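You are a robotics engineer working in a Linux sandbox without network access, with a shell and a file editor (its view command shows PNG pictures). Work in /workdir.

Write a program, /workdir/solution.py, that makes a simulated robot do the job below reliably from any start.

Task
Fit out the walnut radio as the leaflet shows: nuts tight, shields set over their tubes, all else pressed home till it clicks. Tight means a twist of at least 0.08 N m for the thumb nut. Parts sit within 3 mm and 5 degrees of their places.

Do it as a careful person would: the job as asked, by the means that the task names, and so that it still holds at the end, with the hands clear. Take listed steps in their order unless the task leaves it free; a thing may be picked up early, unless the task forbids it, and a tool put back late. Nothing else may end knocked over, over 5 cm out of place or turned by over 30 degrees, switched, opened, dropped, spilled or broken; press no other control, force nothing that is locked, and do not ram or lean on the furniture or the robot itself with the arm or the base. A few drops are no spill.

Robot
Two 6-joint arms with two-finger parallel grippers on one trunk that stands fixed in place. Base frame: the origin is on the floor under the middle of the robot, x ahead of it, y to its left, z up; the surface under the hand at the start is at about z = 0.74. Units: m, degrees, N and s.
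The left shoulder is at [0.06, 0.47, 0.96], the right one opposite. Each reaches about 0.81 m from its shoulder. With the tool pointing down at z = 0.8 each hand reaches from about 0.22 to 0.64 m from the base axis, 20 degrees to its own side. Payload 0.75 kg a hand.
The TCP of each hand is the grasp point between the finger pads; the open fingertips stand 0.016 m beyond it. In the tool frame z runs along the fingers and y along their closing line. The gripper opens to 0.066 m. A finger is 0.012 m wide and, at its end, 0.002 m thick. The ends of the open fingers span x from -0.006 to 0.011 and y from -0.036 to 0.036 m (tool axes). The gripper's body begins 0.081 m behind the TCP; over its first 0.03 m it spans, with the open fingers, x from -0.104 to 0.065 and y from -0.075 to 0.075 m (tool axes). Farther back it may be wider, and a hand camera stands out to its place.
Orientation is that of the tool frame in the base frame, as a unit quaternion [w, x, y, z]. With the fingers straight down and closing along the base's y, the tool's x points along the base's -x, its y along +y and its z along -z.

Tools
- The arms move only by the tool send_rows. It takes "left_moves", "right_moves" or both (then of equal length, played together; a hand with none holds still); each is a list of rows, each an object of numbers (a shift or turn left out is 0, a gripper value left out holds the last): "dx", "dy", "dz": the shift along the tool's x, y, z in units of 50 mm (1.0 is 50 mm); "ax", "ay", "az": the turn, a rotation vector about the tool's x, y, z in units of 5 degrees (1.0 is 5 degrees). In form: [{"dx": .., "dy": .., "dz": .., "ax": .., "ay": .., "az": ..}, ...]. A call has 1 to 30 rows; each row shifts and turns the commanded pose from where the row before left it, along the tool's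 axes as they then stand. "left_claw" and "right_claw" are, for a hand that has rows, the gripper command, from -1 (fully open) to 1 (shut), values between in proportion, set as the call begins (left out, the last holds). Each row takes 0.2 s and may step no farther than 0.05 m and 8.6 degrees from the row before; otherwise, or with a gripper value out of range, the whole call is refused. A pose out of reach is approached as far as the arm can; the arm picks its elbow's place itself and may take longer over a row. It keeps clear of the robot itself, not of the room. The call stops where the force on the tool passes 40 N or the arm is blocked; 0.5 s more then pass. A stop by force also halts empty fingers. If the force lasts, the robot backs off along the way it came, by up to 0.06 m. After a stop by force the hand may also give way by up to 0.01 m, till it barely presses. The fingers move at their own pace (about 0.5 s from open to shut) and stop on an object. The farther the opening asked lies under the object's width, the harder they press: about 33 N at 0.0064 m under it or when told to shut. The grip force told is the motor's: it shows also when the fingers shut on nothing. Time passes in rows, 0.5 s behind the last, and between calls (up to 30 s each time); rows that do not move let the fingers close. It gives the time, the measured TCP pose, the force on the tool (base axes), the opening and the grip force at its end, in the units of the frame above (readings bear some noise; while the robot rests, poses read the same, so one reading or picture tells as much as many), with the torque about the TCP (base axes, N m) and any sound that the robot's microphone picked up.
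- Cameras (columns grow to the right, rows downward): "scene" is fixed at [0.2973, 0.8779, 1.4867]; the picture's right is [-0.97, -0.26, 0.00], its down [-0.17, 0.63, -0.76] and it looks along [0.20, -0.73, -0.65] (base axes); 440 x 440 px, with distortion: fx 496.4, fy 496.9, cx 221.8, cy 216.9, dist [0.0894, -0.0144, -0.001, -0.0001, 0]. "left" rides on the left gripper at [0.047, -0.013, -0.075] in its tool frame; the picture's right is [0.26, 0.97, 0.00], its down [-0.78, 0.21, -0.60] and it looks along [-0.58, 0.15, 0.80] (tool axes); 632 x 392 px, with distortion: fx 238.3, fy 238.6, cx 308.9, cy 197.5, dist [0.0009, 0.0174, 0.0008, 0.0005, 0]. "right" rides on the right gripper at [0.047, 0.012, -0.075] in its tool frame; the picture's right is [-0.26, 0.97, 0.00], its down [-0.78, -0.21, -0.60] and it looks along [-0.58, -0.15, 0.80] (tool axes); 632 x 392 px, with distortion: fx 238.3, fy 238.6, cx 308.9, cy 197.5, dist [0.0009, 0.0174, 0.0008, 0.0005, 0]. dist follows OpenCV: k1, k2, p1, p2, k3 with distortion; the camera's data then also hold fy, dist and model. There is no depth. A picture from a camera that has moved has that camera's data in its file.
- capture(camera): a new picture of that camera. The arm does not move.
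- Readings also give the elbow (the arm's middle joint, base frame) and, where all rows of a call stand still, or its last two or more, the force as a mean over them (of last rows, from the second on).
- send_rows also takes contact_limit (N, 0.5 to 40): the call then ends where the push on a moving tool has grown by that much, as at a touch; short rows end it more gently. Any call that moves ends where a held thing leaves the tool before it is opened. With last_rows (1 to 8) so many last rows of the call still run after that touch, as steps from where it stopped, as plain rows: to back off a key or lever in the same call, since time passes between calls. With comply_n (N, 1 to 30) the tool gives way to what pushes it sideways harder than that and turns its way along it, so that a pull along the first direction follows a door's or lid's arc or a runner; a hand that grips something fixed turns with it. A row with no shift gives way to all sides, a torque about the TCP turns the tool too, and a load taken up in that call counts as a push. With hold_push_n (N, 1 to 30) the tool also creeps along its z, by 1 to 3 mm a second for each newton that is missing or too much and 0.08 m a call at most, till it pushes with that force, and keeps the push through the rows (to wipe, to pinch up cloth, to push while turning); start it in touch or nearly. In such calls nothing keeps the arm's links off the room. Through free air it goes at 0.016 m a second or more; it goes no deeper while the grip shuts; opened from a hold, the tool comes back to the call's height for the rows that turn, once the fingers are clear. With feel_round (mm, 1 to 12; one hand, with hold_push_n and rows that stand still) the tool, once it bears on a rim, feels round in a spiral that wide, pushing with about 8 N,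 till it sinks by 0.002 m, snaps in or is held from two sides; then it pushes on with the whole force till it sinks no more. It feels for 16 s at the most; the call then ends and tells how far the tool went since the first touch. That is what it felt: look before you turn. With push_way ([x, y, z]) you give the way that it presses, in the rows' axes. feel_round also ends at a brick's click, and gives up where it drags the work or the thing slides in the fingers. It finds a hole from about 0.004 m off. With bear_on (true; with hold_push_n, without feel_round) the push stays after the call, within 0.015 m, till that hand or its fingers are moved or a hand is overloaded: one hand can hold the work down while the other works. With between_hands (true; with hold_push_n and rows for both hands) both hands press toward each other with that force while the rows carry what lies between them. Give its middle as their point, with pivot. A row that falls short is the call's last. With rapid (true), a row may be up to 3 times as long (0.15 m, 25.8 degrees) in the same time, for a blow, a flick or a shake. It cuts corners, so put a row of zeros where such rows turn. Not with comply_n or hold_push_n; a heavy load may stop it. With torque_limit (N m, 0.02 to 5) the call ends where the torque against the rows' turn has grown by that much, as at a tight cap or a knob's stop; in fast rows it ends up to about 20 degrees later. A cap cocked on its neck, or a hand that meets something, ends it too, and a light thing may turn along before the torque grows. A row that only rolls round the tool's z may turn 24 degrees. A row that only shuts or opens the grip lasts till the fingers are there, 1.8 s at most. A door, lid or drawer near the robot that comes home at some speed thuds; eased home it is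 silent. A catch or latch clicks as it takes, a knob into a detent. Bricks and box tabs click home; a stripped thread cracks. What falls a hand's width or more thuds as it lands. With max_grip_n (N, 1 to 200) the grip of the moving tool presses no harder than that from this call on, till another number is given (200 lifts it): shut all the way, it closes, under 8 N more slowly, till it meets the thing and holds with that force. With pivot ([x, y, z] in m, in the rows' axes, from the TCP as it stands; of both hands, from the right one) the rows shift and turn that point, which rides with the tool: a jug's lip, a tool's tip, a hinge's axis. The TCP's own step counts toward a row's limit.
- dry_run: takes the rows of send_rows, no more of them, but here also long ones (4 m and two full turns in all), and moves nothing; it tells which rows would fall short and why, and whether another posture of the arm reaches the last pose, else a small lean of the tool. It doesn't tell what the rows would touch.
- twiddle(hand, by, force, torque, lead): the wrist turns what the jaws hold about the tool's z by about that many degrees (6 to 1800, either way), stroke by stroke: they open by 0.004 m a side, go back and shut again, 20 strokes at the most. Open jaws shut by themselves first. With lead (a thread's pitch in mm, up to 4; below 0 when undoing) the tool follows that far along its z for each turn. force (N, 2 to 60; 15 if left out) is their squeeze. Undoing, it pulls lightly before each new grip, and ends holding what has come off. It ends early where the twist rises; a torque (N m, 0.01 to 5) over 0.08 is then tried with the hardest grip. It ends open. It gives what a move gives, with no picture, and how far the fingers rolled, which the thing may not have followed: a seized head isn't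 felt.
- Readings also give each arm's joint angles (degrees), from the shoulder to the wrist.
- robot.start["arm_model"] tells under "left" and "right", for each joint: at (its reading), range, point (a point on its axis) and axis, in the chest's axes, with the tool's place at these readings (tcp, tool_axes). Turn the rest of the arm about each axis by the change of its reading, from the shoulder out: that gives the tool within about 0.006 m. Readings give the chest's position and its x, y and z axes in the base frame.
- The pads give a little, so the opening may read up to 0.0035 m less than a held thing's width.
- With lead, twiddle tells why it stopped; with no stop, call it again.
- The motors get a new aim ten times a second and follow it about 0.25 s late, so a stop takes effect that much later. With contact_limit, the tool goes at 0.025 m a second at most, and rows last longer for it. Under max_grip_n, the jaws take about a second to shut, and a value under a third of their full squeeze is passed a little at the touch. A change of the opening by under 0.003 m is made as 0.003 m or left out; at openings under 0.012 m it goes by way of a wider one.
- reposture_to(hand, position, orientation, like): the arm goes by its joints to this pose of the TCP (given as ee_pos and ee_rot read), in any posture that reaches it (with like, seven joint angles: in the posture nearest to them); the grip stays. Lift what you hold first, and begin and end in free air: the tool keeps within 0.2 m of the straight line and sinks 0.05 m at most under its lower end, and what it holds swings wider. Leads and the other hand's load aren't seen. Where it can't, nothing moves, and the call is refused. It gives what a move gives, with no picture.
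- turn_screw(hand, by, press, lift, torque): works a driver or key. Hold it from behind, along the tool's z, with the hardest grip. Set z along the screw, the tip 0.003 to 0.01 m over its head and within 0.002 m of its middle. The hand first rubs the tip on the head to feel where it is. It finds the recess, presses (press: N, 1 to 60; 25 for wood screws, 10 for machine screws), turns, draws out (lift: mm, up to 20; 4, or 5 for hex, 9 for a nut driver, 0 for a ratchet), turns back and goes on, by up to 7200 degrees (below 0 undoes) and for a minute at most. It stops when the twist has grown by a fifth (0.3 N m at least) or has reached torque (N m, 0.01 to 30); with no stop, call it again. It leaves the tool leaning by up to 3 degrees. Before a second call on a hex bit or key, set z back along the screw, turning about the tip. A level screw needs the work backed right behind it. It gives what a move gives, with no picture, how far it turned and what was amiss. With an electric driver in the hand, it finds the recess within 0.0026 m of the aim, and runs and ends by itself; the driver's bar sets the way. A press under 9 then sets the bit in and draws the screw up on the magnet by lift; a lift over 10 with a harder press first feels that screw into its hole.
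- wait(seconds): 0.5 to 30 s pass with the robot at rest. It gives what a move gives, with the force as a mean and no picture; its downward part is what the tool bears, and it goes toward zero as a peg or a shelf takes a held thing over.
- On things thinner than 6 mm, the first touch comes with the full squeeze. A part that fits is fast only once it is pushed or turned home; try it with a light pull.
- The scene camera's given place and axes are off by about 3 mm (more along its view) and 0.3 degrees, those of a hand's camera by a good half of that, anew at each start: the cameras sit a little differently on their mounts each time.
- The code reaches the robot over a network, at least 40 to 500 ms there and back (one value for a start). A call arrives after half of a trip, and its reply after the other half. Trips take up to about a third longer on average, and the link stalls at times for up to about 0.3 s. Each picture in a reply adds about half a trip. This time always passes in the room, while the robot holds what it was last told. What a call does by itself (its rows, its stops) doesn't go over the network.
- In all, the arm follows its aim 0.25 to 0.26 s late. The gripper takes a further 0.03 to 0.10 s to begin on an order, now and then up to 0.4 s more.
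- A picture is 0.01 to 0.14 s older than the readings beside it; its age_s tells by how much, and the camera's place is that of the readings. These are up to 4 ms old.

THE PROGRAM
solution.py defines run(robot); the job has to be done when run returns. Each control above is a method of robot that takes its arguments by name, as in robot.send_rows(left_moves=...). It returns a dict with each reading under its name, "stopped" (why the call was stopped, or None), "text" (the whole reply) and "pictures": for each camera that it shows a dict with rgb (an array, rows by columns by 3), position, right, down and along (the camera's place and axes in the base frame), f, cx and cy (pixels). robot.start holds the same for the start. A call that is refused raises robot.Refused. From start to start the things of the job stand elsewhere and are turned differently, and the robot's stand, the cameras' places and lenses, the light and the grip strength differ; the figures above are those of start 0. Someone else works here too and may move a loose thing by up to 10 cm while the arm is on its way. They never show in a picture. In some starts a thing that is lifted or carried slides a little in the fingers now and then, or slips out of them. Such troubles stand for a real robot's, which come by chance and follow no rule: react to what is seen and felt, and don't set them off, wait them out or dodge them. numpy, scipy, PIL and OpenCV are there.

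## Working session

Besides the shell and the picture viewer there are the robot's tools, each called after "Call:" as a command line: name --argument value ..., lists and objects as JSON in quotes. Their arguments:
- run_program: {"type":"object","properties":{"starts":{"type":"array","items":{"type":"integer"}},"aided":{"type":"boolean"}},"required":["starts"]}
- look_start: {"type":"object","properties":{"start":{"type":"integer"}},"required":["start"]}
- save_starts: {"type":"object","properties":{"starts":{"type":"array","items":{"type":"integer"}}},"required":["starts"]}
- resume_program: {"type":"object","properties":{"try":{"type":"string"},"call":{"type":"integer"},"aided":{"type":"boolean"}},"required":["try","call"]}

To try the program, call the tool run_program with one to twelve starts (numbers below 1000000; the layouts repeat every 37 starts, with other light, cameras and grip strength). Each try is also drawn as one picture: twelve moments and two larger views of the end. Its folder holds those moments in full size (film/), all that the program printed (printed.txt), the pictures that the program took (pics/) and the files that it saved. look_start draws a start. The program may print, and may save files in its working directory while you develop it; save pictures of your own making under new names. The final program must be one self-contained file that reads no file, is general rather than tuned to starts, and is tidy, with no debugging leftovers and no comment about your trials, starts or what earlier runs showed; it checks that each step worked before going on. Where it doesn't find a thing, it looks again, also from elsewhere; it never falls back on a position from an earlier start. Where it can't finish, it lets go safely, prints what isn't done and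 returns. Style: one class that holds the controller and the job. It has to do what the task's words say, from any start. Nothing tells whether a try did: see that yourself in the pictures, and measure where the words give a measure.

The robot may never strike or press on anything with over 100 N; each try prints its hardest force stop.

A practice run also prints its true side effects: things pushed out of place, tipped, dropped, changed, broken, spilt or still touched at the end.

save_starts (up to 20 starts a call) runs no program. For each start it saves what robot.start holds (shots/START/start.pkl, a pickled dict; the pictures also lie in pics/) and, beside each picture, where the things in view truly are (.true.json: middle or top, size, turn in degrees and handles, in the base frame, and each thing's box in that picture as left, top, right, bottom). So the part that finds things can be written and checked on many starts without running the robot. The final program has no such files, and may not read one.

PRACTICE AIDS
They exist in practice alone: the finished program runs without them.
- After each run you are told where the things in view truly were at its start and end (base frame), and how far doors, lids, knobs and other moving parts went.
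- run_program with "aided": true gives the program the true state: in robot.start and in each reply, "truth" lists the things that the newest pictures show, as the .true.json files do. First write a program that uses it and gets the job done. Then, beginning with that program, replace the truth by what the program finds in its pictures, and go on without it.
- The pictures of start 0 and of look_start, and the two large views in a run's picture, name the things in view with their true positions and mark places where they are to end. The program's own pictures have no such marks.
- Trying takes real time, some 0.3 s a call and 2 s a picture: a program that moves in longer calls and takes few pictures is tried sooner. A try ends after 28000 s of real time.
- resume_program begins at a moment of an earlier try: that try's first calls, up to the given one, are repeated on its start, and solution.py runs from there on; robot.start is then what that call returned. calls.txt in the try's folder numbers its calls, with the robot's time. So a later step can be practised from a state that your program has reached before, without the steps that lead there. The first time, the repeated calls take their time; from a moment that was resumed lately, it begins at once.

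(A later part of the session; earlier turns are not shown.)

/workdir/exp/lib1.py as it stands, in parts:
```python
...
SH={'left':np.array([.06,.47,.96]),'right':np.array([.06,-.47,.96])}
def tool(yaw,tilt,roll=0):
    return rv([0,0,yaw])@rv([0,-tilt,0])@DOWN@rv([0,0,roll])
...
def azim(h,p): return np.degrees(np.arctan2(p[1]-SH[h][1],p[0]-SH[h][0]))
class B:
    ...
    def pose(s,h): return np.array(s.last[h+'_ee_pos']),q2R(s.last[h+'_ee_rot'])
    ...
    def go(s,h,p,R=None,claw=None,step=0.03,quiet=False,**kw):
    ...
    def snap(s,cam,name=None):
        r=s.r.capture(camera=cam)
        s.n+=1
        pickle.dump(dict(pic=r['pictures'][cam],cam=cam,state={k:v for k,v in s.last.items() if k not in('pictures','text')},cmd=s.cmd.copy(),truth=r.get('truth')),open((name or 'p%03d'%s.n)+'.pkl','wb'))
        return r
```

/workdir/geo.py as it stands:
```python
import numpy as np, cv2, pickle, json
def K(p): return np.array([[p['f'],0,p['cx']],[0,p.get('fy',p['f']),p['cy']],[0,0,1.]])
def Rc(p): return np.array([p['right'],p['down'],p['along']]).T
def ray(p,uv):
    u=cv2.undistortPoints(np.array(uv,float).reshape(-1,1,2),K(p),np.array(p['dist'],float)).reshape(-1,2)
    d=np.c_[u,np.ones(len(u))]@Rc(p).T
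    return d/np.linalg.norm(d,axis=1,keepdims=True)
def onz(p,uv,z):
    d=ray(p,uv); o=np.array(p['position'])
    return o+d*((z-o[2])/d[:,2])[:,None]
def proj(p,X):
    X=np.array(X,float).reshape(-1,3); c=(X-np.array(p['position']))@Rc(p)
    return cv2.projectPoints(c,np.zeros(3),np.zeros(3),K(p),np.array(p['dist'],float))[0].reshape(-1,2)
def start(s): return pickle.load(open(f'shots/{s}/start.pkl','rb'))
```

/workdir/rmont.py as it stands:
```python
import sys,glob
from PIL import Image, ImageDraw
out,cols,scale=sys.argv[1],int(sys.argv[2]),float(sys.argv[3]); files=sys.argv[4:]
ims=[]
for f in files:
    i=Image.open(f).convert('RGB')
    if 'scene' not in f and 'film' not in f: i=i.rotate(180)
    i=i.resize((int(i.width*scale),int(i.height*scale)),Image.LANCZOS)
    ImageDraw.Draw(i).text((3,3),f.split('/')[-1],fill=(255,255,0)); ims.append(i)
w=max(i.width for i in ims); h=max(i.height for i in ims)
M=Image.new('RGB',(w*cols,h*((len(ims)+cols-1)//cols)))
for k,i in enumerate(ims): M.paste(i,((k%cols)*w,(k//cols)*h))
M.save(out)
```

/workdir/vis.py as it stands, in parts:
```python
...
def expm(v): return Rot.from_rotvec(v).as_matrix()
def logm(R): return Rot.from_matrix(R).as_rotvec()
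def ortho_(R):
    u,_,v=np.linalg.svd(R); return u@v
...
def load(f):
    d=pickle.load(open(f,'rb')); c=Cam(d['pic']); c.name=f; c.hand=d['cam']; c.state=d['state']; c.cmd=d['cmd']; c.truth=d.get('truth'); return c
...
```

```bash
cd /workdir; cat > arm1.py <<'E'
from vis import *
from geo import start
from scipy.optimize import least_squares
D=pickle.load(open('arm1.pkl','rb')); am=start(1)['arm_model']
def fk(h,q,axes=False):
    m=am[h]; R=np.eye(3); p=np.zeros(3); A=[]
    for j in (0,1,3,4,5,6):
        a=np.array(m['axis'][j]); a/=np.linalg.norm(a); o=np.array(m['point'][j])+[0,0,.96]
        A.append((R@o+p,R@a))
        Rj=expm(a*np.radians(q[j]-m['at'][j])); p=p+R@(o-Rj@o); R=R@Rj
    T=(R@(np.array(m['tcp'])+[0,0,.96])+p,R@ortho_(np.array(m['tool_axes']).T))
    return (*T,A) if axes else T
if __name__=='__main__':
  for h in('left','right'):
    d=[x for x in D if x['h']==h]
    e=np.array([np.r_[(fk(h,x['q'])[0]-x['p'])*1e3,np.degrees(logm(fk(h,x['q'])[1]@x['R'].T))] for x in d]); print(h,'fk-read',e.mean(0),e.std(0))
    cp=np.array([x['R'].T@(x['cp']-x['p']) for x in d]); cr=Rot.from_matrix([x['R'].T@x['cR'] for x in d]); print('cam in tool',cp.mean(0),cp.std(0),np.degrees((cr*cr.mean().inv()).as_rotvec().std(0)))
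    for x in d: x['A']=fk(h,x['q'],True)[2]
    def res(v,mode):
        o=[]
        for x in d:
            p,R=x['cp'].copy(),x['cR']
            A=x['A']; dq=v[:6].copy()
            if mode>=2:
                w=A[4][0]; tcp=x['p']; el=A[2][0]
                for j,k in((1,12),(2,13),(3,14),(4,15)):
                    ms=[((w+tcp)/2,1.)]+([((w+el)/2,.8)] if j<3 else [])+([((el+A[1][0])/2,1.)] if j<2 else [])
                    dq[j]+=v[k]*sum(np.cross(c-A[j][0],[0,0,-m*9.8])@A[j][1] for c,m in ms)
            if mode>=3:
                t=x['cmd'][0]-x['p']; J=np.array([np.r_[np.cross(a,x['p']-o_),a] for o_,a in A]).T
                lag=np.linalg.solve(J,np.r_[t,logm(x['cmd'][1]@x['R'].T)]); dq+=v[16:22]*lag
            for j in range(5,-1,-1):
                o_,a=A[j]; Rj=expm(a*dq[j]); p=o_+Rj@(p-o_); R=Rj@R
            p=p+v[6:9]; 
            if mode>=1: p=p+R@v[9:12]; R=R@expm(v[22:25])
            o.append(np.r_[(p-x['tp'])*1e3,np.degrees(logm(R@x['tR'].T))*3])
        return np.r_[np.ravel(o),v*np.r_[[5]*6,[100]*3,[300]*3,[5]*4,[.2]*6,[200]*3]]
    for mode in (0,1,2,3):
        s=least_squares(res,np.zeros(25),args=(mode,)); r=s.fun[:-25].reshape(-1,6); v=s.x
        print(mode,'rms mm',r[:,:3].std(0),'deg',r[:,3:].std(0)/3); print('  dq',np.degrees(v[:6]),'t',v[6:9]*1e3,'he',v[9:12]*1e3,np.degrees(v[22:25]),'sag',v[12:16],'lag',v[16:22])
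E
python3 arm1.py
```

```text
left fk-read [-0.0396 -0.0582  0.0049  0.0036 -0.0086 -0.0008] [0.2646 0.2313 0.3752 0.0455 0.0526 0.0565]
cam in tool [ 0.0474 -0.0131 -0.0757] [0.0006 0.0004 0.0003] [0.0751 0.1295 0.1041]
0 rms mm [0.1956 0.3329 0.2659] deg [0.0794 0.0814 0.0349]
  dq [-0.0815 -0.0026 -0.6264  1.2008  0.4937  0.3218] t [ 3.4269  3.3222 -8.7202] he [0. 0. 0.] [0. 0. 0.] sag [0. 0. 0. 0.] lag [0. 0. 0. 0. 0. 0.]
1 rms mm [0.1627 0.2689 0.2661] deg [0.0675 0.0606 0.0361]
  dq [-0.0869  0.0073 -0.5091  1.3045  0.3015  0.2799] t [ 4.0647  4.0956 -7.4349] he [-0.7519 -0.7619  0.1559] [-0.0124  0.0985  0.0787] sag [ 0.  0.  0. -0.] lag [ 0.  0. -0. -0. -0. -0.]
2 rms mm [0.1643 0.2566 0.2686] deg [0.0672 0.0595 0.0381]
  dq [-0.0877 -0.1135 -0.3123  1.2957  0.3516  0.2753] t [ 4.1585  4.0123 -7.8152] he [-0.7866 -0.6977  0.0935] [-0.0213  0.0894  0.0723] sag [ 0.0002 -0.0008  0.0015 -0.0006] lag [-0.  0.  0.  0. -0. -0.]
3 rms mm [0.1668 0.2479 0.2604] deg [0.067  0.058  0.0365]
  dq [-0.1013 -0.1641 -0.2986  1.2163  0.3564  0.2727] t [ 4.078   3.9339 -7.9352] he [-0.8042 -0.6351  0.0595] [-0.0233  0.093   0.0748] sag [ 0.0002 -0.0009  0.0036 -0.0013] lag [ 0.0414 -0.0128 -0.0182  0.0764 -0.0307  0.0557]
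right fk-read [ 0.0631  0.0854  0.0798  0.0075 -0.      0.0176] [0.2374 0.2552 0.408  0.0636 0.055  0.0611]
cam in tool [ 0.0468  0.0128 -0.0754] [0.0006 0.0003 0.0004] [0.0782 0.1358 0.1063]
0 rms mm [0.4962 0.5113 0.4125] deg [0.0822 0.0856 0.0745]
  dq [ 0.2307  0.02    0.206  -1.8255  0.3736 -4.5147] t [ 3.0514  2.8537 -6.7868] he [0. 0. 0.] [0. 0. 0.] sag [0. 0. 0. 0.] lag [0. 0. 0. 0. 0. 0.]
1 rms mm [0.418  0.2037 0.3869] deg [0.0445 0.0871 0.0545]
  dq [ 0.2972  0.0224  0.3412 -1.6671  0.3647 -4.4982] t [ 2.7257  2.4717 -4.8307] he [-0.5112 -0.3155  1.8211] [-0.2028 -0.0819 -0.0631] sag [-0. -0.  0.  0.] lag [ 0. -0.  0. -0. -0.  0.]
2 rms mm [0.4238 0.2038 0.3634] deg [0.0488 0.0872 0.0554]
  dq [ 0.3035 -0.1033  0.7592 -1.6601  0.3882 -4.4957] t [ 2.9328  2.5412 -5.2951] he [-0.5257 -0.3326  1.5877] [-0.1816 -0.0868 -0.0669] sag [ 0.0002 -0.0018 -0.002   0.0004] lag [-0.  0.  0.  0.  0.  0.]
3 rms mm [0.4084 0.1934 0.3565] deg [0.0502 0.0875 0.0564]
  dq [ 0.3094 -0.1867  0.8421 -1.6601  0.4235 -4.5023] t [ 3.1082  2.6369 -5.5686] he [-0.5098 -0.3667  1.5408] [-0.1959 -0.0803 -0.0628] sag [ 0.0003 -0.0021 -0.001   0.0003] lag [-0.0926 -0.0006 -0.0105 -0.0326 -0.0149 -0.0784]
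```

```bash
cd /workdir; cat > arm2.py <<'E'
from arm1 import *
for h in('left','right'):
    d=[x for x in D if x['h']==h]
    for x in d: x['A']=fk(h,x['q'],True)[2]
    # reported camera against read tool
    def r0(v): return np.ravel([np.r_[(x['p']+x['R']@v[:3]+v[3:6]-x['cp'])*1e3,3*np.degrees(logm(expm(v[9:12])@x['R']@R0@expm(v[6:9])@x['cR'].T))] for x in d])
    R0=d[0]['R'].T@d[0]['cR']; s=least_squares(r0,np.zeros(12)); print(h,s.x[:6]*1e3,np.degrees(s.x[9:]),s.fun.reshape(-1,6).std(0)); print((R0@expm(s.x[6:9])).T); R1=R0@expm(s.x[6:9]); c1=s.x[:3]
    def res(v):
        o=[]
        for x in d:
            p,R=x['p'],x['R']
            for j in range(5,-1,-1):
                o_,a=x['A'][j]; Rj=expm(a*v[j]); p=o_+Rj@(p-o_); R=Rj@R
            p=p+v[6:9]+R@(c1+v[9:12]); R=R@R1@expm(v[12:15])
            o.append(np.r_[(p-x['tp'])*1e3,np.degrees(logm(R@x['tR'].T))*3])
        return np.r_[np.ravel(o),v*np.r_[[5]*6,[10]*3,[100]*3,[200]*3]]
    s=least_squares(res,np.zeros(15)); r=s.fun[:-15].reshape(-1,6); v=s.x
    print('rms mm',r[:,:3].std(0),'deg',r[:,3:].std(0)/3); print('  dq',np.degrees(v[:6]),'t',v[6:9]*1e3,'he',v[9:12]*1e3,np.degrees(v[12:15]))
E
python3 arm2.py
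```

```text
left [ 47.2285 -11.9678 -75.223   -0.9121  -0.9102   0.3908] [0.0753 0.0014 0.1316] [0.3745 0.4213 0.4147 0.2672 0.3643 0.2901]
[[ 0.2535  0.9673  0.0013]
 [-0.7758  0.2041 -0.5971]
 [-0.5778  0.1504  0.8022]]
rms mm [0.331  0.4027 0.3882] deg [0.0986 0.1359 0.1128]
  dq [-0.1219 -0.3057 -0.2069  1.2625  0.4191  0.3683] t [ 3.6362  2.0182 -8.0268] he [ 0.1885 -0.8273  0.8429] [-0.0527  0.1027  0.0782]
right [ 47.2112  12.4642 -75.2332   0.0827   0.4867   0.257 ] [-0.0313  0.1097 -0.0824] [0.3514 0.445  0.5182 0.2885 0.3638 0.3096]
[[-0.2541  0.9672 -0.0014]
 [-0.7746 -0.2044 -0.5985]
 [-0.5791 -0.151   0.8012]]
rms mm [0.5069 0.4444 0.5971] deg [0.1055 0.135  0.1049]
  dq [ 0.2589 -0.2326  0.6734 -1.6614  0.3931 -4.4393] t [ 3.1133  4.014  -4.9037] he [-0.6578 -0.7361  2.022 ] [-0.1902 -0.0577 -0.045 ]
```

```bash
cd /workdir; cat > exp/kin.py <<'E'
def Rz(a): c,s=np.cos(a),np.sin(a); return np.array([[c,-s,0],[s,c,0],[0,0,1.]])
def Ry(a): c,s=np.cos(a),np.sin(a); return np.array([[c,0,s],[0,1.,0],[-s,0,c]])
L1,L2,L3,A1=np.hypot(.3,.06),.3,.2,np.arctan2(.06,.3)
def fk(h,q):
    "q: azimuth, shoulder, elbow, forearm roll, wrist, roll"
    R1=Rz(q[0]); e=SH[h]+R1@Ry(q[1]+A1)@[0,0,L1]; R3=R1@Ry(q[1]+q[2]); w=e+R3@[0,0,L2]
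    R4=R3@Rz(q[3]); R5=R4@Ry(q[4]); R=R5@Rz(q[5]); p=w+R@[0,0,L3]
    ax=np.array([[0,0,1.],R1[:,1],R1[:,1],R3[:,2],R4[:,1],R[:,2]]); o=np.array([SH[h],SH[h],e,w,w,w])
    return p,R,np.c_[np.cross(ax,p-o),ax].T
def ik(h,p,R):
    w=p-L3*R[:,2]-SH[h]; d=np.linalg.norm(w); az=np.arctan2(w[1],w[0])
    g=np.arccos(np.clip((d*d-L1*L1-L2*L2)/(2*L1*L2),-1,1))
    a=np.arctan2(np.hypot(w[0],w[1]),w[2])-np.arctan2(L2*np.sin(g),L1+L2*np.cos(g))
    M=(Rz(az)@Ry(a+g)).T@R
    return np.array([az,a-A1,g+A1,np.arctan2(M[1,2],M[0,2]),np.arccos(M[2,2]),np.arctan2(M[2,1],-M[2,0])])
E
cat exp/lib1.py exp/kin.py > /tmp/t.py; cat >> /tmp/t.py <<'E'
D=pickle.load(open('arm1.pkl','rb'))
for x in D[:3]+D[36:39]: print(x['q'][[0,1,3,4,5,6]],np.degrees(ik(x['h'],x['p'],x['R'])))
E
python3 /tmp/t.py
cat exp/lib1.py exp/kin.py - > solution.py <<'E'
def run(robot):
    b=B(robot); log=[]
    park={'left':[0.3,0.45,1.05],'right':[0.3,-0.45,1.05]}
    for h in park: b.go(h,park[h],tool(0,0),claw=-1,quiet=True)
    def rec(h,tag):
        log.append(dict(h=h,tag=tag,t=b.last['t'],qc=ik(h,*b.cmd[h]),q=ik(h,*b.pose(h)),qr=np.array(b.last[h+'_joint angles']),F=np.r_[b.last[h+'_ft_force'],b.last[h+'_wrist_torque']],w=b.last[h+'_gripper_width']))
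    for h,sg in (('left',1),('right',-1)):
        b.go(h,[0.42,0.62*sg,0.95],tool(20*sg,-25),quiet=True)
        for c in (-1,-.6,-.2,.2,.6,1):
            b.last=robot.send_rows(**{h+'_moves':[{}]*3,h+'_claw':c}); b.snap(h); print(c,b.last[h+'_gripper_width'])
        b.go(h,[0.42,0.62*sg,1.05],tool(20*sg,25),quiet=True)
        for c in (-1,-.6,-.2,.2,.6,1):
            b.last=robot.send_rows(**{h+'_moves':[{}]*3,h+'_claw':c}); b.snap(h)
        for p,t in (([0.56,0.05*sg,0.95],30),([0.42,0.3*sg,0.95],0)):
            b.go(h,p,tool(azim(h,p),t),claw=-1,quiet=True); q0=ik(h,*b.cmd[h])
            for a in [.5,1,1.5,2,2.5,3,2.5,2,1.5,1,.5,0,-.5,-1,-1.5,-2,-1.9,-1.8,-1.5,-1,0,.2,.4,.6]:
                pp,R,_=fk(h,q0+np.radians(a)*np.array([1,-1,1.5,1.5,-1.5,1.5])); b.go(h,pp,R,quiet=True); rec(h,'ramp')
            for k in range(4):
                b.last=robot.wait(seconds=.5 if k<3 else 10); rec(h,'wait')
        b.go(h,park[h],tool(0,0),quiet=True)
    pickle.dump(log,open('log.pkl','wb'))
E
```

```text
[ 41.4  22.2 101.4 -28.   30.7  46.5] [-41.3481  22.0771 101.5148  28.0953  30.6092 -46.5504]
[42.7 33.3 72.5 -2.6 73.1 33.6] [-42.6811  33.1896  72.6015   2.583   73.0955 -33.6525]
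[ 51.4  18.   91.2 -20.1  59.8  58.4] [-51.3753  17.8444  91.3203  20.0326  59.7523 -58.46  ]
[ 53.2  27.2  87.1 -16.5  50.4  48.6] [ 53.2577  27.0741  87.16   -16.5959  50.4959  48.7164]
[ 43.6  27.2  85.1   6.3  51.1 -20.2] [ 43.5962  27.1152  85.2275   6.3865  51.1234 -20.2886]
[55.  28.  72.5 -6.6 49.5 12.7] [55.0138 27.8892 72.727  -6.5551 49.4369 12.7348]
```

Call:
run_program --starts '[2,3]'

```text
start 2: the program ran to its end; ended at 239 s after 172 calls; force stops 0; side effects: none; picture: runs/006_start2/film.png
truly, at the start (base frame, m): walnut radio middle [0.484, 0.036, 0.78], turned -93.0 degrees; tube shield middle [0.614, 0.275, 0.79], turned -104.0 degrees; tube shield middle [0.648, 0.365, 0.79], turned -70.0 degrees; thumb nut middle [0.596, -0.306, 0.747], turned -92.0 degrees; thumb nut middle [0.485, -0.332, 0.747], turned -95.0 degrees; radio tube middle [0.386, 0.358, 0.791], turned -103.0 degrees; radio tube middle [0.455, 0.342, 0.791], turned -103.0 degrees; radio tube middle [0.37, 0.29, 0.791], turned -103.0 degrees; radio tube middle [0.439, 0.274, 0.791], turned -103.0 degrees; red coil middle [0.563, 0.485, 0.771], turned -73.0 degrees; green coil middle [0.452, 0.478, 0.771], turned -58.0 degrees; yellow coil middle [0.545, 0.371, 0.771], turned -121.0 degrees; tuning dial middle [0.378, -0.195, 0.752], turned -76.0 degrees; tuning dial middle [0.385, -0.299, 0.752], turned -87.0 degrees; small knob middle [0.645, -0.081, 0.752], turned -84.0 degrees; small knob middle [0.467, -0.253, 0.752], turned -59.0 degrees
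truly, at the end (base frame, m): walnut radio middle [0.484, 0.036, 0.78], turned -93.0 degrees; tube shield middle [0.614, 0.275, 0.79], turned -104.0 degrees; tube shield middle [0.648, 0.365, 0.79], turned -70.0 degrees; thumb nut middle [0.596, -0.306, 0.747], turned -92.0 degrees; thumb nut middle [0.485, -0.332, 0.747], turned -95.0 degrees; radio tube middle [0.386, 0.358, 0.791], turned -103.0 degrees; radio tube middle [0.455, 0.342, 0.791], turned -103.0 degrees; radio tube middle [0.37, 0.29, 0.791], turned -103.0 degrees; radio tube middle [0.439, 0.274, 0.791], turned -103.0 degrees; red coil middle [0.563, 0.485, 0.771], turned -73.0 degrees; green coil middle [0.452, 0.478, 0.771], turned -58.0 degrees; yellow coil middle [0.545, 0.371, 0.771], turned -121.0 degrees; tuning dial middle [0.378, -0.195, 0.752], turned -76.0 degrees; tuning dial middle [0.385, -0.299, 0.752], turned -87.0 degrees; small knob middle [0.645, -0.081, 0.752], turned -84.0 degrees; small knob middle [0.467, -0.253, 0.752], turned -59.0 degrees
-1 0.0659
-0.6 0.0531
-0.2 0.04
0.2 0.026
0.6 0.013
1 0.0
-1 0.0659
-0.6 0.0531
-0.2 0.04
0.2 0.026
0.6 0.013
1 0.0

start 3: the program ran to its end; ended at 277 s after 172 calls; force stops 0; side effects: none; picture: runs/006_start3/film.png
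truly, at the start (base frame, m): walnut radio middle [0.565, 0.041, 0.78], turned -90.0 degrees; tube shield middle [0.557, 0.289, 0.79], turned -114.0 degrees; tube shield middle [0.632, 0.397, 0.79], turned -53.0 degrees; thumb nut middle [0.514, -0.289, 0.747], turned -106.0 degrees; thumb nut middle [0.415, -0.377, 0.747], turned -63.0 degrees; radio tube middle [0.381, 0.321, 0.791], turned -87.0 degrees; radio tube middle [0.451, 0.324, 0.791], turned -87.0 degrees; radio tube middle [0.384, 0.251, 0.791], turned -87.0 degrees; radio tube middle [0.454, 0.254, 0.791], turned -87.0 degrees; red coil middle [0.731, 0.392, 0.771], turned -59.0 degrees; green coil middle [0.413, 0.401, 0.771], turned -68.0 degrees; yellow coil middle [0.53, 0.413, 0.771], turned -82.0 degrees; tuning dial middle [0.391, -0.161, 0.752], turned -52.0 degrees; tuning dial middle [0.368, -0.26, 0.752], turned -67.0 degrees; small knob middle [0.467, -0.204, 0.752], turned -68.0 degrees; small knob middle [0.538, -0.168, 0.752], turned -83.0 degrees
truly, at the end (base frame, m): walnut radio middle [0.565, 0.041, 0.78], turned -90.0 degrees; tube shield middle [0.557, 0.289, 0.79], turned -114.0 degrees; tube shield middle [0.632, 0.397, 0.79], turned -53.0 degrees; thumb nut middle [0.514, -0.289, 0.747], turned -106.0 degrees; thumb nut middle [0.415, -0.377, 0.747], turned -63.0 degrees; radio tube middle [0.381, 0.321, 0.791], turned -87.0 degrees; radio tube middle [0.451, 0.324, 0.791], turned -87.0 degrees; radio tube middle [0.384, 0.251, 0.791], turned -87.0 degrees; radio tube middle [0.454, 0.254, 0.791], turned -87.0 degrees; red coil middle [0.731, 0.392, 0.771], turned -59.0 degrees; green coil middle [0.413, 0.401, 0.771], turned -68.0 degrees; yellow coil middle [0.53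, 0.413, 0.771], turned -82.0 degrees; tuning dial middle [0.391, -0.161, 0.752], turned -52.0 degrees; tuning dial middle [0.368, -0.26, 0.752], turned -67.0 degrees; small knob middle [0.467, -0.204, 0.752], turned -68.0 degrees; small knob middle [0.538, -0.168, 0.752], turned -83.0 degrees
-1 0.066
-0.6 0.053
-0.2 0.04
0.2 0.026
0.6 0.013
1 0.0
-1 0.066
-0.6 0.053
-0.2 0.04
0.2 0.026
0.6 0.013
1 0.0
```

```bash
cd /workdir; cat exp/lib1.py exp/kin.py > exp/k.py; cat > /tmp/t.py <<'E'
import sys; sys.path.insert(0,'exp')
from k import *
np.set_printoptions(precision=2,suppress=True,linewidth=200)
L=pickle.load(open('runs/006_start2/log.pkl','rb'))
q0=L[0]['qc']
for x in L[:28]: print(x['tag'],'cmd',np.degrees(x['qc']-q0)[0].round(1),'q',np.degrees(x['q']-q0),'lag',np.degrees(x['qc']-x['q']))
for s in (2,3):
  L=pickle.load(open(f'runs/006_start{s}/log.pkl','rb'))
  for k in range(4):
    l=L[28*k:28*k+28]; sg=np.array([1,-1,1,1,-1,1])
    up=np.mean([np.degrees(x['qc']-x['q']) for x in l[4:6]],0); dn=np.mean([np.degrees(x['qc']-x['q']) for x in l[13:16]],0)
    print(s,l[0]['h'],'band',(up-dn)/2*sg,'bias',(up+dn)/2)
  for h in('left','right'):
    l=[x for x in L if x['h']==h]
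    tau=np.array([fk(h,x['q'])[2].T@x['F'] for x in l]); lag=np.array([x['qc']-x['q'] for x in l])
    print(h,'K',[np.polyfit(lag[:,j],tau[:,j],1).round(2) for j in range(6)],[np.corrcoef(lag[:,j],tau[:,j])[0,1].round(2) for j in range(6)])
E
python3 /tmp/t.py;  F=($(ls runs/006_start2/pics/*.png | tail -n +4)); python3 rmont.py v/a.png 3 1 ${F[@]:6:6} ${F[@]:18:6}
```

```text
ramp cmd 0.0 q [-0.18  0.4  -0.87 -0.34  0.36 -0.07] lag [ 0.18 -0.4   0.87  0.34 -0.36  0.07]
ramp cmd 0.5 q [ 0.45  0.4  -0.18  0.11 -0.2   0.68] lag [ 0.05 -0.9   0.93  0.64 -0.55  0.07]
ramp cmd 1.0 q [ 0.75  0.28  1.04  1.3  -1.21  1.06] lag [ 0.25 -1.28  0.46  0.2  -0.29  0.44]
ramp cmd 1.5 q [ 1.42  0.31  1.22  1.67 -1.56  2.39] lag [ 0.08 -1.81  1.03  0.58 -0.69 -0.14]
ramp cmd 2.0 q [ 1.9  -0.44  2.6   2.57 -2.62  2.84] lag [ 0.1  -1.56  0.4   0.43 -0.38  0.16]
ramp cmd 2.5 q [ 2.41 -0.67  2.85  2.97 -3.04  3.98] lag [ 0.09 -1.83  0.9   0.78 -0.71 -0.23]
ramp cmd 2.0 q [ 2.1  -0.76  2.94  2.99 -2.84  3.15] lag [-0.1  -1.24  0.06  0.01 -0.16 -0.15]
ramp cmd 1.5 q [ 1.75 -0.71  2.62  2.01 -2.4   2.74] lag [-0.25 -0.79 -0.37  0.24  0.15 -0.49]
ramp cmd 1.0 q [ 1.08 -0.66  2.21  1.39 -1.88  1.39] lag [-0.08 -0.34 -0.71  0.11  0.38  0.11]
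ramp cmd 0.5 q [ 0.64 -0.67  1.48  0.71 -1.16  1.08] lag [-0.14  0.17 -0.73  0.04  0.41 -0.33]
ramp cmd 0.0 q [ 0.09 -0.72  1.14  0.12 -0.71  0.05] lag [-0.09  0.72 -1.14 -0.12  0.71 -0.05]
ramp cmd -0.5 q [-0.29 -0.05 -0.14 -0.74  0.51 -0.47] lag [-0.21  0.55 -0.61 -0.01  0.24 -0.28]
ramp cmd -1.0 q [-0.86  0.39 -0.65 -1.53  0.93 -1.23] lag [-0.14  0.61 -0.85  0.03  0.57 -0.27]
ramp cmd -1.5 q [-1.47  1.22 -2.06 -2.09  2.12 -2.26] lag [-0.03  0.28 -0.19 -0.16  0.13  0.01]
ramp cmd -2.0 q [-1.8   1.82 -2.86 -2.95  2.66 -2.62] lag [-0.2   0.18 -0.14 -0.05  0.34 -0.38]
ramp cmd -2.5 q [-2.33  2.28 -3.73 -3.86  3.94 -3.41] lag [-0.17  0.22 -0.02  0.11 -0.19 -0.34]
ramp cmd -2.4 q [-2.41  2.47 -4.19 -3.96  4.17 -3.36] lag [ 0.01 -0.07  0.59  0.36 -0.57 -0.24]
ramp cmd -2.3 q [-2.35  2.43 -3.87 -4.05  3.71 -3.33] lag [ 0.05 -0.13  0.42  0.6  -0.26 -0.12]
ramp cmd -2.0 q [-2.03  2.4  -3.54 -3.82  3.35 -2.95] lag [ 0.03 -0.4   0.54  0.82 -0.35 -0.05]
ramp cmd -1.5 q [-1.66  2.4  -3.13 -2.59  2.9  -2.51] lag [ 0.16 -0.9   0.88  0.34 -0.65  0.26]
ramp cmd -0.5 q [-0.57  2.12 -1.27 -1.11  1.19 -0.69] lag [ 0.07 -1.62  0.52  0.36 -0.44 -0.06]
ramp cmd -0.3 q [-0.32  2.12 -1.34 -1.2   1.03 -0.26] lag [ 0.02 -1.82  0.89  0.75 -0.58 -0.19]
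ramp cmd -0.1 q [-0.11  1.47 -0.03 -0.83 -0.2  -0.12] lag [ 0.01 -1.37 -0.12  0.68  0.35 -0.03]
ramp cmd 0.1 q [-0.03  1.6  -0.44 -0.16  0.19  0.01] lag [ 0.13 -1.7   0.59  0.31 -0.34  0.14]
wait cmd 0.1 q [ 0.01  1.48 -0.29 -0.14  0.05  0.04] lag [ 0.09 -1.58  0.44  0.29 -0.2   0.11]
wait cmd 0.1 q [ 0.    1.52 -0.45 -0.14  0.17  0.04] lag [ 0.1  -1.62  0.6   0.29 -0.32  0.11]
wait cmd 0.1 q [-0.    1.39 -0.24 -0.1  -0.04  0.05] lag [ 0.1  -1.49  0.39  0.25 -0.11  0.1 ]
wait cmd 0.1 q [ 0.05  1.12 -0.25 -0.14 -0.01  0.02] lag [ 0.05 -1.22  0.4   0.29 -0.14  0.13]
2 left band [0.11 0.96 0.38 0.32 0.32 0.1 ] bias [-0.02 -0.73  0.27  0.29 -0.23 -0.13]
2 left band [0.11 0.75 0.49 0.29 0.28 0.15] bias [-0.12 -0.17 -0.15  0.54  0.24 -0.27]
2 right band [0.14 0.9  0.4  0.25 0.23 0.16] bias [-0.01 -1.03  0.72 -0.13 -0.47 -0.11]
2 right band [0.07 0.69 0.55 0.28 0.26 0.1 ] bias [ 0.05 -0.26 -0.07 -0.57  0.05  0.28]
left K [array([-22.22,  -0.12]), array([15.02,  0.37]), array([-133.5 ,   -0.06]), array([-8.83,  0.04]), array([93.11, -0.3 ]), array([-4.05, -0.01])] [np.float64(-0.24), np.float64(0.34), np.float64(-0.78), np.float64(-0.42), np.float64(0.58), np.float64(-0.4)]
right K [array([10.87, -0.05]), array([23.01,  0.41]), array([-72.34,   0.16]), array([-8.89, -0.06]), array([13.33, -0.23]), array([-3.49,  0.  ])] [np.float64(0.12), np.float64(0.48), np.float64(-0.42), np.float64(-0.47), np.float64(0.08), np.float64(-0.5)]
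3 left band [0.16 1.17 0.65 0.17 0.39 0.22] bias [-0.08 -0.62  0.12  0.38 -0.14 -0.11]
3 left band [0.09 0.64 0.4  0.3  0.27 0.07] bias [-0.16 -0.1  -0.25  0.66  0.25 -0.37]
3 right band [0.12 1.13 0.84 0.18 0.5  0.26] bias [ 0.   -0.67  0.15  0.12 -0.22 -0.14]
3 right band [0.07 0.55 0.36 0.25 0.22 0.17] bias [ 0.15 -0.1  -0.27 -0.47  0.37  0.18]
left K [array([-26.97,  -0.08]), array([19.34,  0.36]), array([-99.12,  -0.06]), array([-9.72,  0.09]), array([67.31, -0.24]), array([-1.18, -0.  ])] [np.float64(-0.26), np.float64(0.42), np.float64(-0.72), np.float64(-0.41), np.float64(0.49), np.float64(-0.19)]
right K [array([-16.48,   0.03]), array([20.44,  0.32]), array([-154.02,   -0.2 ]), array([-5.17, -0.03]), array([84.65, -0.3 ]), array([-2.84, -0.  ])] [np.float64(-0.13), np.float64(0.44), np.float64(-0.78), np.float64(-0.27), np.float64(0.47), np.float64(-0.35)]
```

View /workdir/v/a.png

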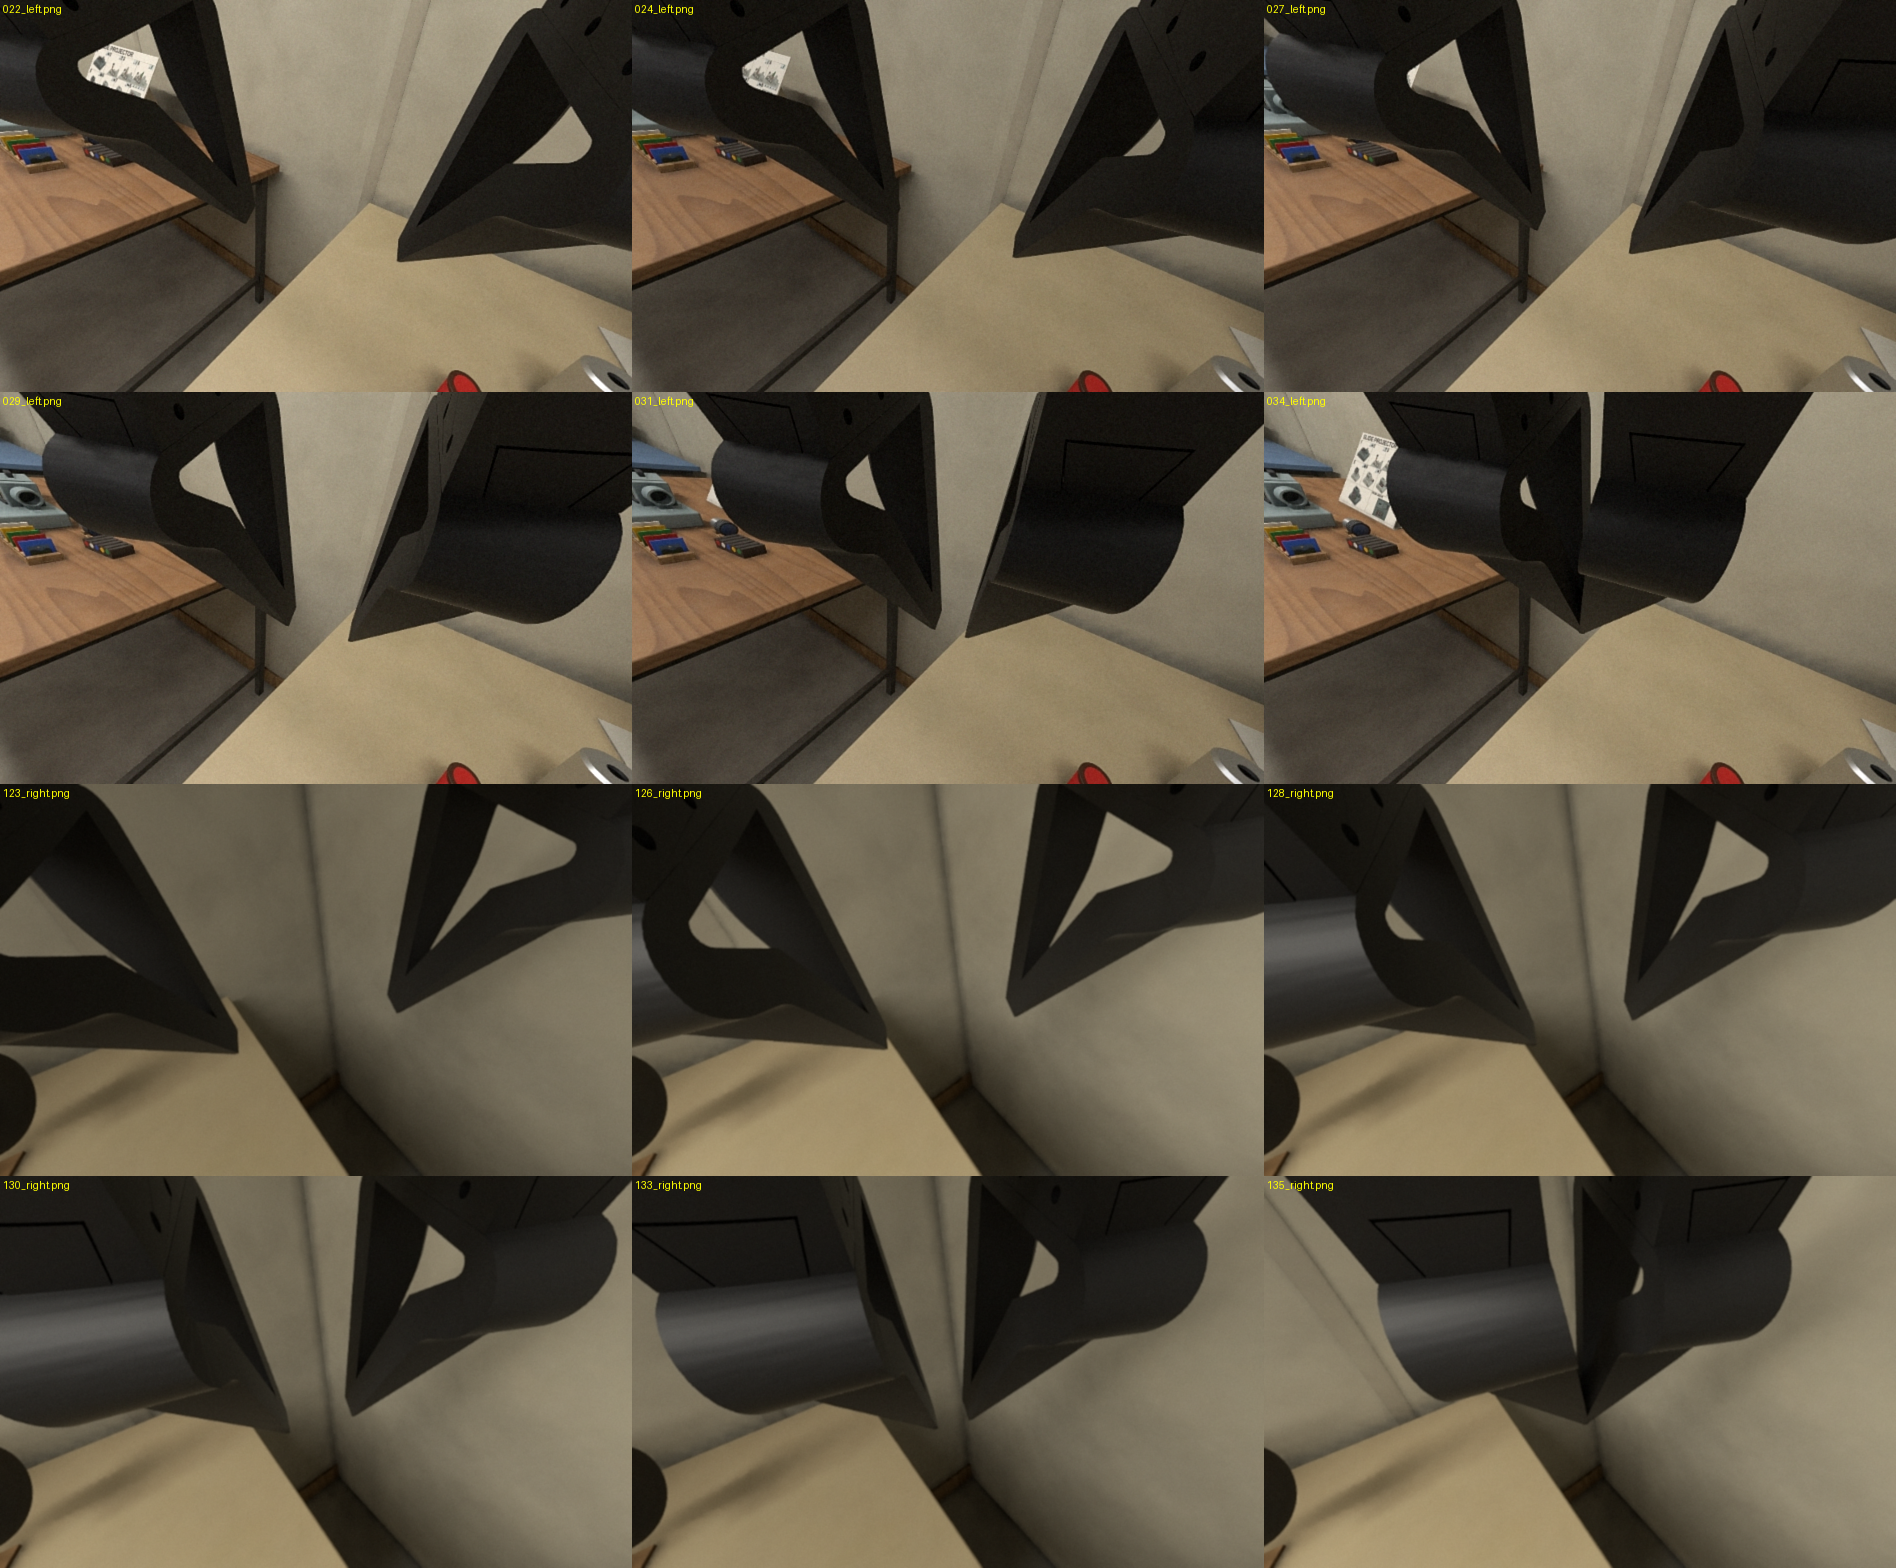

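```bash
cd /workdir; cat > /tmp/t.py <<'E'
import sys; sys.path.insert(0,'exp')
from k import *
np.set_printoptions(precision=1,suppress=True,linewidth=200)
def rd(x):
    s=-1 if x['h']=='left' else 1
    return x['qr'][[0,1,3,4,5,6]]*[s,1,1,s,1,s]+[0,-.11,.11,0,0,0]
L=pickle.load(open('runs/006_start3/log.pkl','rb'))
for o in (0,28):
  q0=np.degrees(L[o]['qc']); print(q0)
  for x in L[o:o+28]: print('cmd %5.1f'%(np.degrees(x['qc'])-q0)[0],'q',rd(x)-q0,'lag',np.degrees(x['qc'])-rd(x),'tau',fk(x['h'],np.radians(rd(x)))[2].T@x['F'],x['t'])
E
python3 /tmp/t.py
```

```text
[-39.5  44.   47.9   0.8  57.6   0.7]
cmd   0.0 q [-0.3  0.2 -0.5 -0.3  0.4 -0.3] lag [ 0.3 -0.2  0.5  0.3 -0.4  0.3] tau [ 0.  -0.7 -0.8 -0.  -0.4 -0. ] 48.0
cmd   0.5 q [ 0.5  0.2 -0.3  0.2  0.   1. ] lag [-0.  -0.7  1.   0.5 -0.8 -0.2] tau [-0.4  0.2 -0.1 -0.1 -0.2  0. ] 49.2
cmd   1.0 q [ 0.9  0.2  0.6  1.  -1.1  1.5] lag [ 0.1 -1.2  0.9  0.5 -0.4  0. ] tau [-0.3 -0.7 -2.1 -0.1 -1.6  0. ] 50.4
cmd   1.5 q [ 1.4  0.2  1.4  1.8 -1.8  2.5] lag [ 0.1 -1.7  0.8  0.4 -0.5 -0.2] tau [-0.5 -0.9 -2.7 -0.1 -2.2 -0. ] 51.6
cmd   2.0 q [ 1.9 -0.   1.9  2.3 -2.2  3.1] lag [ 0.1 -2.   1.1  0.7 -0.8 -0.1] tau [ 0.2 -0.3 -2.   0.  -1.7 -0. ] 52.8
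cmd   2.5 q [ 2.3 -0.7  3.   3.3 -3.2  3.5] lag [ 0.2 -1.8  0.7  0.4 -0.6  0.3] tau [-0.4 -0.6 -2.6 -0.1 -2.1 -0. ] 54.0
cmd   2.0 q [ 2.3 -0.8  2.9  2.5 -2.8  3.4] lag [-0.3 -1.2  0.1  0.5 -0.2 -0.4] tau [0.  1.4 0.8 0.  0.1 0. ] 55.2
cmd   1.5 q [ 1.7 -0.8  2.7  2.  -2.5  2.8] lag [-0.2 -0.7 -0.5  0.2  0.2 -0.5] tau [-0.2  1.9  1.8 -0.1  0.8  0. ] 56.6
cmd   1.0 q [ 1.1 -0.9  1.9  1.2 -1.7  1.9] lag [-0.1 -0.1 -0.4  0.3  0.2 -0.4] tau [0.1 1.5 2.1 0.1 1.2 0. ] 57.8
cmd   0.5 q [ 0.5 -0.8  1.4  0.5 -1.   0.8] lag [-0.   0.3 -0.7  0.2  0.2  0. ] tau [-0.4  0.1  0.8 -0.1  0.7  0. ] 59.0
cmd   0.0 q [ 0.  -0.2  0.   0.   0.3  0.2] lag [-0.   0.2 -0.  -0.  -0.3 -0.2] tau [0.4 0.6 2.1 0.2 1.7 0. ] 60.1
cmd  -0.5 q [-0.4  0.4 -0.8 -0.9  0.9 -0.3] lag [-0.1  0.1  0.   0.1 -0.2 -0.4] tau [0.4 1.5 2.5 0.2 1.8 0. ] 61.4
cmd  -1.0 q [-0.9  0.6 -1.4 -1.5  1.6 -1.4] lag [-0.1  0.4 -0.1 -0.  -0.1 -0.1] tau [0.1 1.4 2.6 0.1 1.9 0. ] 62.6
cmd  -1.5 q [-1.3  1.  -1.6 -2.4  1.9 -1.9] lag [-0.2  0.5 -0.7  0.1  0.3 -0.3] tau [-0.2  1.   2.4  0.   1.9  0. ] 63.8
cmd  -2.0 q [-1.8  1.5 -2.6 -3.3  2.8 -2.6] lag [-0.2  0.5 -0.4  0.3  0.2 -0.4] tau [0.1 1.5 2.7 0.1 2.  0. ] 65.2
cmd  -2.5 q [-2.3  2.1 -3.7 -4.1  3.8 -3.3] lag [-0.2  0.4 -0.1  0.3 -0.1 -0.4] tau [0.  0.5 1.7 0.1 1.5 0. ] 66.7
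cmd  -2.4 q [-2.3  2.3 -4.  -4.1  4.1 -3.3] lag [-0.1  0.1  0.4  0.5 -0.5 -0.3] tau [-0.2 -0.1  0.5 -0.   0.6 -0. ] 67.9
cmd  -2.3 q [-2.3  2.3 -4.  -3.7  4.1 -3.3] lag [-0.   0.   0.5  0.2 -0.7 -0.1] tau [ 0.5 -0.2  0.8  0.1  1.  -0. ] 69.0
cmd  -2.0 q [-2.3  2.4 -3.6 -3.4  3.3 -3.2] lag [ 0.3 -0.4  0.6  0.4 -0.3  0.2] tau [ 0.3 -1.3 -1.7  0.  -1.   0. ] 70.3
cmd  -1.5 q [-1.4  2.4 -3.4 -2.8  3.1 -2.1] lag [-0.1 -0.9  1.1  0.5 -0.9 -0.1] tau [-0.1 -0.7 -0.7 -0.1 -0.3 -0. ] 71.6
cmd  -0.5 q [-0.4  2.3 -3.2 -1.4  2.3 -0.4] lag [-0.1 -1.8  2.4  0.6 -1.6 -0.3] tau [ 0.3 -1.2 -2.2 -0.  -1.6 -0.1] 72.7
cmd  -0.3 q [-0.4  2.3 -1.8 -0.9  1.5 -0.3] lag [ 0.1 -2.   1.3  0.4 -1.1 -0.1] tau [-0.5  0.7 -0.5 -0.2 -0.8 -0. ] 74.0
cmd  -0.1 q [-0.1  2.2 -1.6 -0.9  1.1  0.2] lag [-0.  -2.1  1.4  0.7 -1.  -0.3] tau [-0.3 -0.9 -2.8 -0.1 -2.3 -0. ] 75.2
cmd   0.1 q [ 0.   1.8 -1.  -0.4  0.5  0.3] lag [ 0.1 -1.9  1.1  0.5 -0.7 -0.1] tau [-0.8  0.4 -1.9 -0.2 -1.9 -0. ] 76.5
cmd   0.1 q [ 0.   1.8 -0.9 -0.4  0.5  0.4] lag [ 0.1 -1.9  1.   0.5 -0.7 -0.2] tau [-0.3 -0.2 -1.7 -0.1 -1.6  0. ] 77.9
cmd   0.1 q [ 0.   1.7 -0.9 -0.4  0.5  0.4] lag [ 0.1 -1.8  1.   0.5 -0.7 -0.2] tau [ 0.3 -0.4 -1.8  0.  -1.6 -0. ] 79.4
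cmd   0.1 q [ 0.1  1.7 -0.9 -0.4  0.5  0.4] lag [-0.  -1.8  1.   0.5 -0.7 -0.2] tau [ 0.8  0.2 -1.4  0.2 -1.5 -0. ] 80.8
cmd   0.1 q [ 0.1  1.4 -0.8 -0.3  0.5  0.4] lag [-0.  -1.5  0.9  0.4 -0.7 -0.2] tau [-0.3  0.2 -0.9 -0.1 -1.  -0. ] 91.8
[-24.8   9.9  98.6   0.8  71.    0.7]
cmd   0.0 q [ 0.1  0.9 -0.3 -0.8 -0.1  0.1] lag [-0.1 -0.9  0.3  0.8  0.1 -0.1] tau [-0.4  0.1 -1.8 -0.2 -1.2  0. ] 96.0
cmd   0.5 q [ 0.5  0.3  0.7  0.2 -1.2  1. ] lag [ 0.  -0.8  0.1  0.6  0.4 -0.2] tau [-0.   0.5 -1.5 -0.1 -1.2 -0. ] 97.2
cmd   1.0 q [ 1.2 -0.1  1.3  0.4 -1.6  2. ] lag [-0.2 -0.9  0.2  1.1  0.1 -0.5] tau [-0.3  0.  -1.7 -0.1 -1.1  0. ] 98.4
cmd   1.5 q [ 1.6 -0.5  1.9  1.4 -2.   2.5] lag [-0.1 -1.   0.4  0.9 -0.3 -0.2] tau [-0.1  0.2 -1.8 -0.1 -1.2 -0. ] 99.5
cmd   2.0 q [ 2.  -1.4  3.1  2.2 -3.2  3.2] lag [ 0.  -0.6 -0.1  0.7  0.2 -0.1] tau [-0.2  0.1 -1.8 -0.1 -1.2  0. ] 100.7
cmd   2.5 q [ 2.7 -1.7  3.5  2.5 -3.6  4.2] lag [-0.2 -0.8  0.3  1.2 -0.2 -0.4] tau [ 0.1  0.1 -1.7  0.  -1.1  0. ] 101.9
cmd   2.0 q [ 2.5 -1.8  3.7  2.2 -3.6  3.6] lag [-0.5 -0.2 -0.7  0.7  0.6 -0.5] tau [ 0.4  0.9  0.5  0.3 -0.2  0.1] 103.1
cmd   1.5 q [ 1.8 -1.8  3.1  1.9 -2.8  2.6] lag [-0.3  0.3 -0.8  0.4  0.5 -0.3] tau [0.1 0.8 1.7 0.1 0.7 0. ] 104.3
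cmd   1.0 q [ 1.4 -1.4  1.9  0.9 -1.7  2. ] lag [-0.4  0.4 -0.4  0.7  0.2 -0.5] tau [-0.1  0.6  2.  -0.   1.   0. ] 105.6
cmd   0.5 q [ 0.8 -1.1  1.5  0.4 -1.1  1. ] lag [-0.3  0.6 -0.7  0.3  0.3 -0.2] tau [0.1 0.4 1.6 0.1 0.8 0. ] 106.7
cmd   0.0 q [ 0.4 -0.6  1.  -0.5 -0.7  1. ] lag [-0.4  0.6 -1.   0.5  0.7 -1. ] tau [-0.1  0.4  1.6  0.   0.8  0. ] 107.9
cmd  -0.5 q [ 0.1 -0.2  0.3 -1.4  0.   0.2] lag [-0.6  0.7 -1.   0.7  0.7 -0.9] tau [0.3 0.4 1.5 0.2 0.7 0. ] 109.1
cmd  -1.0 q [-0.7  0.3 -0.4 -1.9  0.5 -0.9] lag [-0.3  0.7 -1.1  0.5  1.  -0.6] tau [-0.1  0.1  1.6  0.   0.9  0. ] 110.3
cmd  -1.5 q [-1.1  1.1 -1.7 -2.9  2.  -1.6] lag [-0.4  0.4 -0.5  0.6  0.2 -0.6] tau [0.2 0.3 1.4 0.2 0.7 0.1] 111.5
cmd  -2.0 q [-1.7  1.6 -2.4 -3.2  2.5 -2.7] lag [-0.3  0.4 -0.6  0.3  0.5 -0.2] tau [0.3 0.2 1.6 0.2 0.9 0. ] 112.7
cmd  -2.5 q [-2.2  2.  -3.  -4.2  3.1 -3. ] lag [-0.3  0.5 -0.7  0.4  0.6 -0.7] tau [0.3 0.4 1.5 0.2 0.8 0. ] 113.9
cmd  -2.4 q [-2.2  2.2 -3.2 -4.2  3.4 -3.1] lag [-0.2  0.2 -0.4  0.6  0.2 -0.5] tau [ 0.1  0.3  1.7  0.1  1.  -0. ] 115.2
cmd  -2.3 q [-2.2  2.2 -3.3 -4.2  3.4 -3.1] lag [-0.1  0.1 -0.1  0.8  0.  -0.3] tau [-0.2  0.2  0.9 -0.1  0.5 -0. ] 116.4
cmd  -2.0 q [-2.   2.2 -3.3 -3.8  3.  -2.9] lag [ 0.  -0.2  0.3  0.8 -0.  -0. ] tau [-0.1 -0.6 -1.1 -0.1 -0.4 -0. ] 117.6
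cmd  -1.5 q [-1.3  2.2 -2.5 -3.2  2.3 -1.8] lag [-0.2 -0.7  0.3  1.  -0.1 -0.4] tau [-0.1 -0.2 -1.5 -0.1 -0.8 -0. ] 118.8
cmd  -0.5 q [-0.3  1.4 -1.  -1.6  0.9 -0.3] lag [-0.2 -0.9  0.3  0.9 -0.2 -0.4] tau [-0.   0.1 -1.8 -0.1 -1.2 -0. ] 120.0
cmd  -0.3 q [-0.3  1.3 -0.6 -1.1  0.3 -0.3] lag [ 0.  -1.   0.2  0.6  0.1 -0.1] tau [ 0.   0.1 -1.7  0.  -1.2 -0. ] 121.2
cmd  -0.1 q [ 0.1  0.8 -0.1 -1.1 -0.1  0.2] lag [-0.2 -0.7 -0.   0.9  0.2 -0.3] tau [-0.1  0.3 -1.7 -0.1 -1.2  0. ] 122.4
cmd   0.1 q [ 0.1  0.7  0.1 -0.7 -0.5  0.6] lag [ 0.  -0.8  0.1  0.8  0.3 -0.4] tau [ 0.1  0.1 -1.7  0.  -1.1  0. ] 123.6
cmd   0.1 q [ 0.2  0.6  0.3 -0.7 -0.5  0.7] lag [-0.1 -0.7 -0.1  0.8  0.3 -0.5] tau [ 0.   0.1 -1.5 -0.  -1.   0. ] 125.2
cmd   0.1 q [ 0.2  0.6  0.3 -0.7 -0.5  0.7] lag [-0.1 -0.7 -0.1  0.8  0.3 -0.5] tau [-0.3  0.5 -1.2 -0.2 -1.  -0. ] 126.7
cmd   0.1 q [ 0.2  0.5  0.3 -0.7 -0.5  0.7] lag [-0.1 -0.6 -0.1  0.8  0.3 -0.5] tau [-0.   0.1 -1.3 -0.  -0.9 -0. ] 128.2
cmd   0.1 q [ 0.2  0.3  0.5 -0.7 -0.6  0.7] lag [-0.1 -0.4 -0.3  0.8  0.4 -0.5] tau [-0.3  0.2 -0.8 -0.2 -0.6 -0. ] 139.3
```

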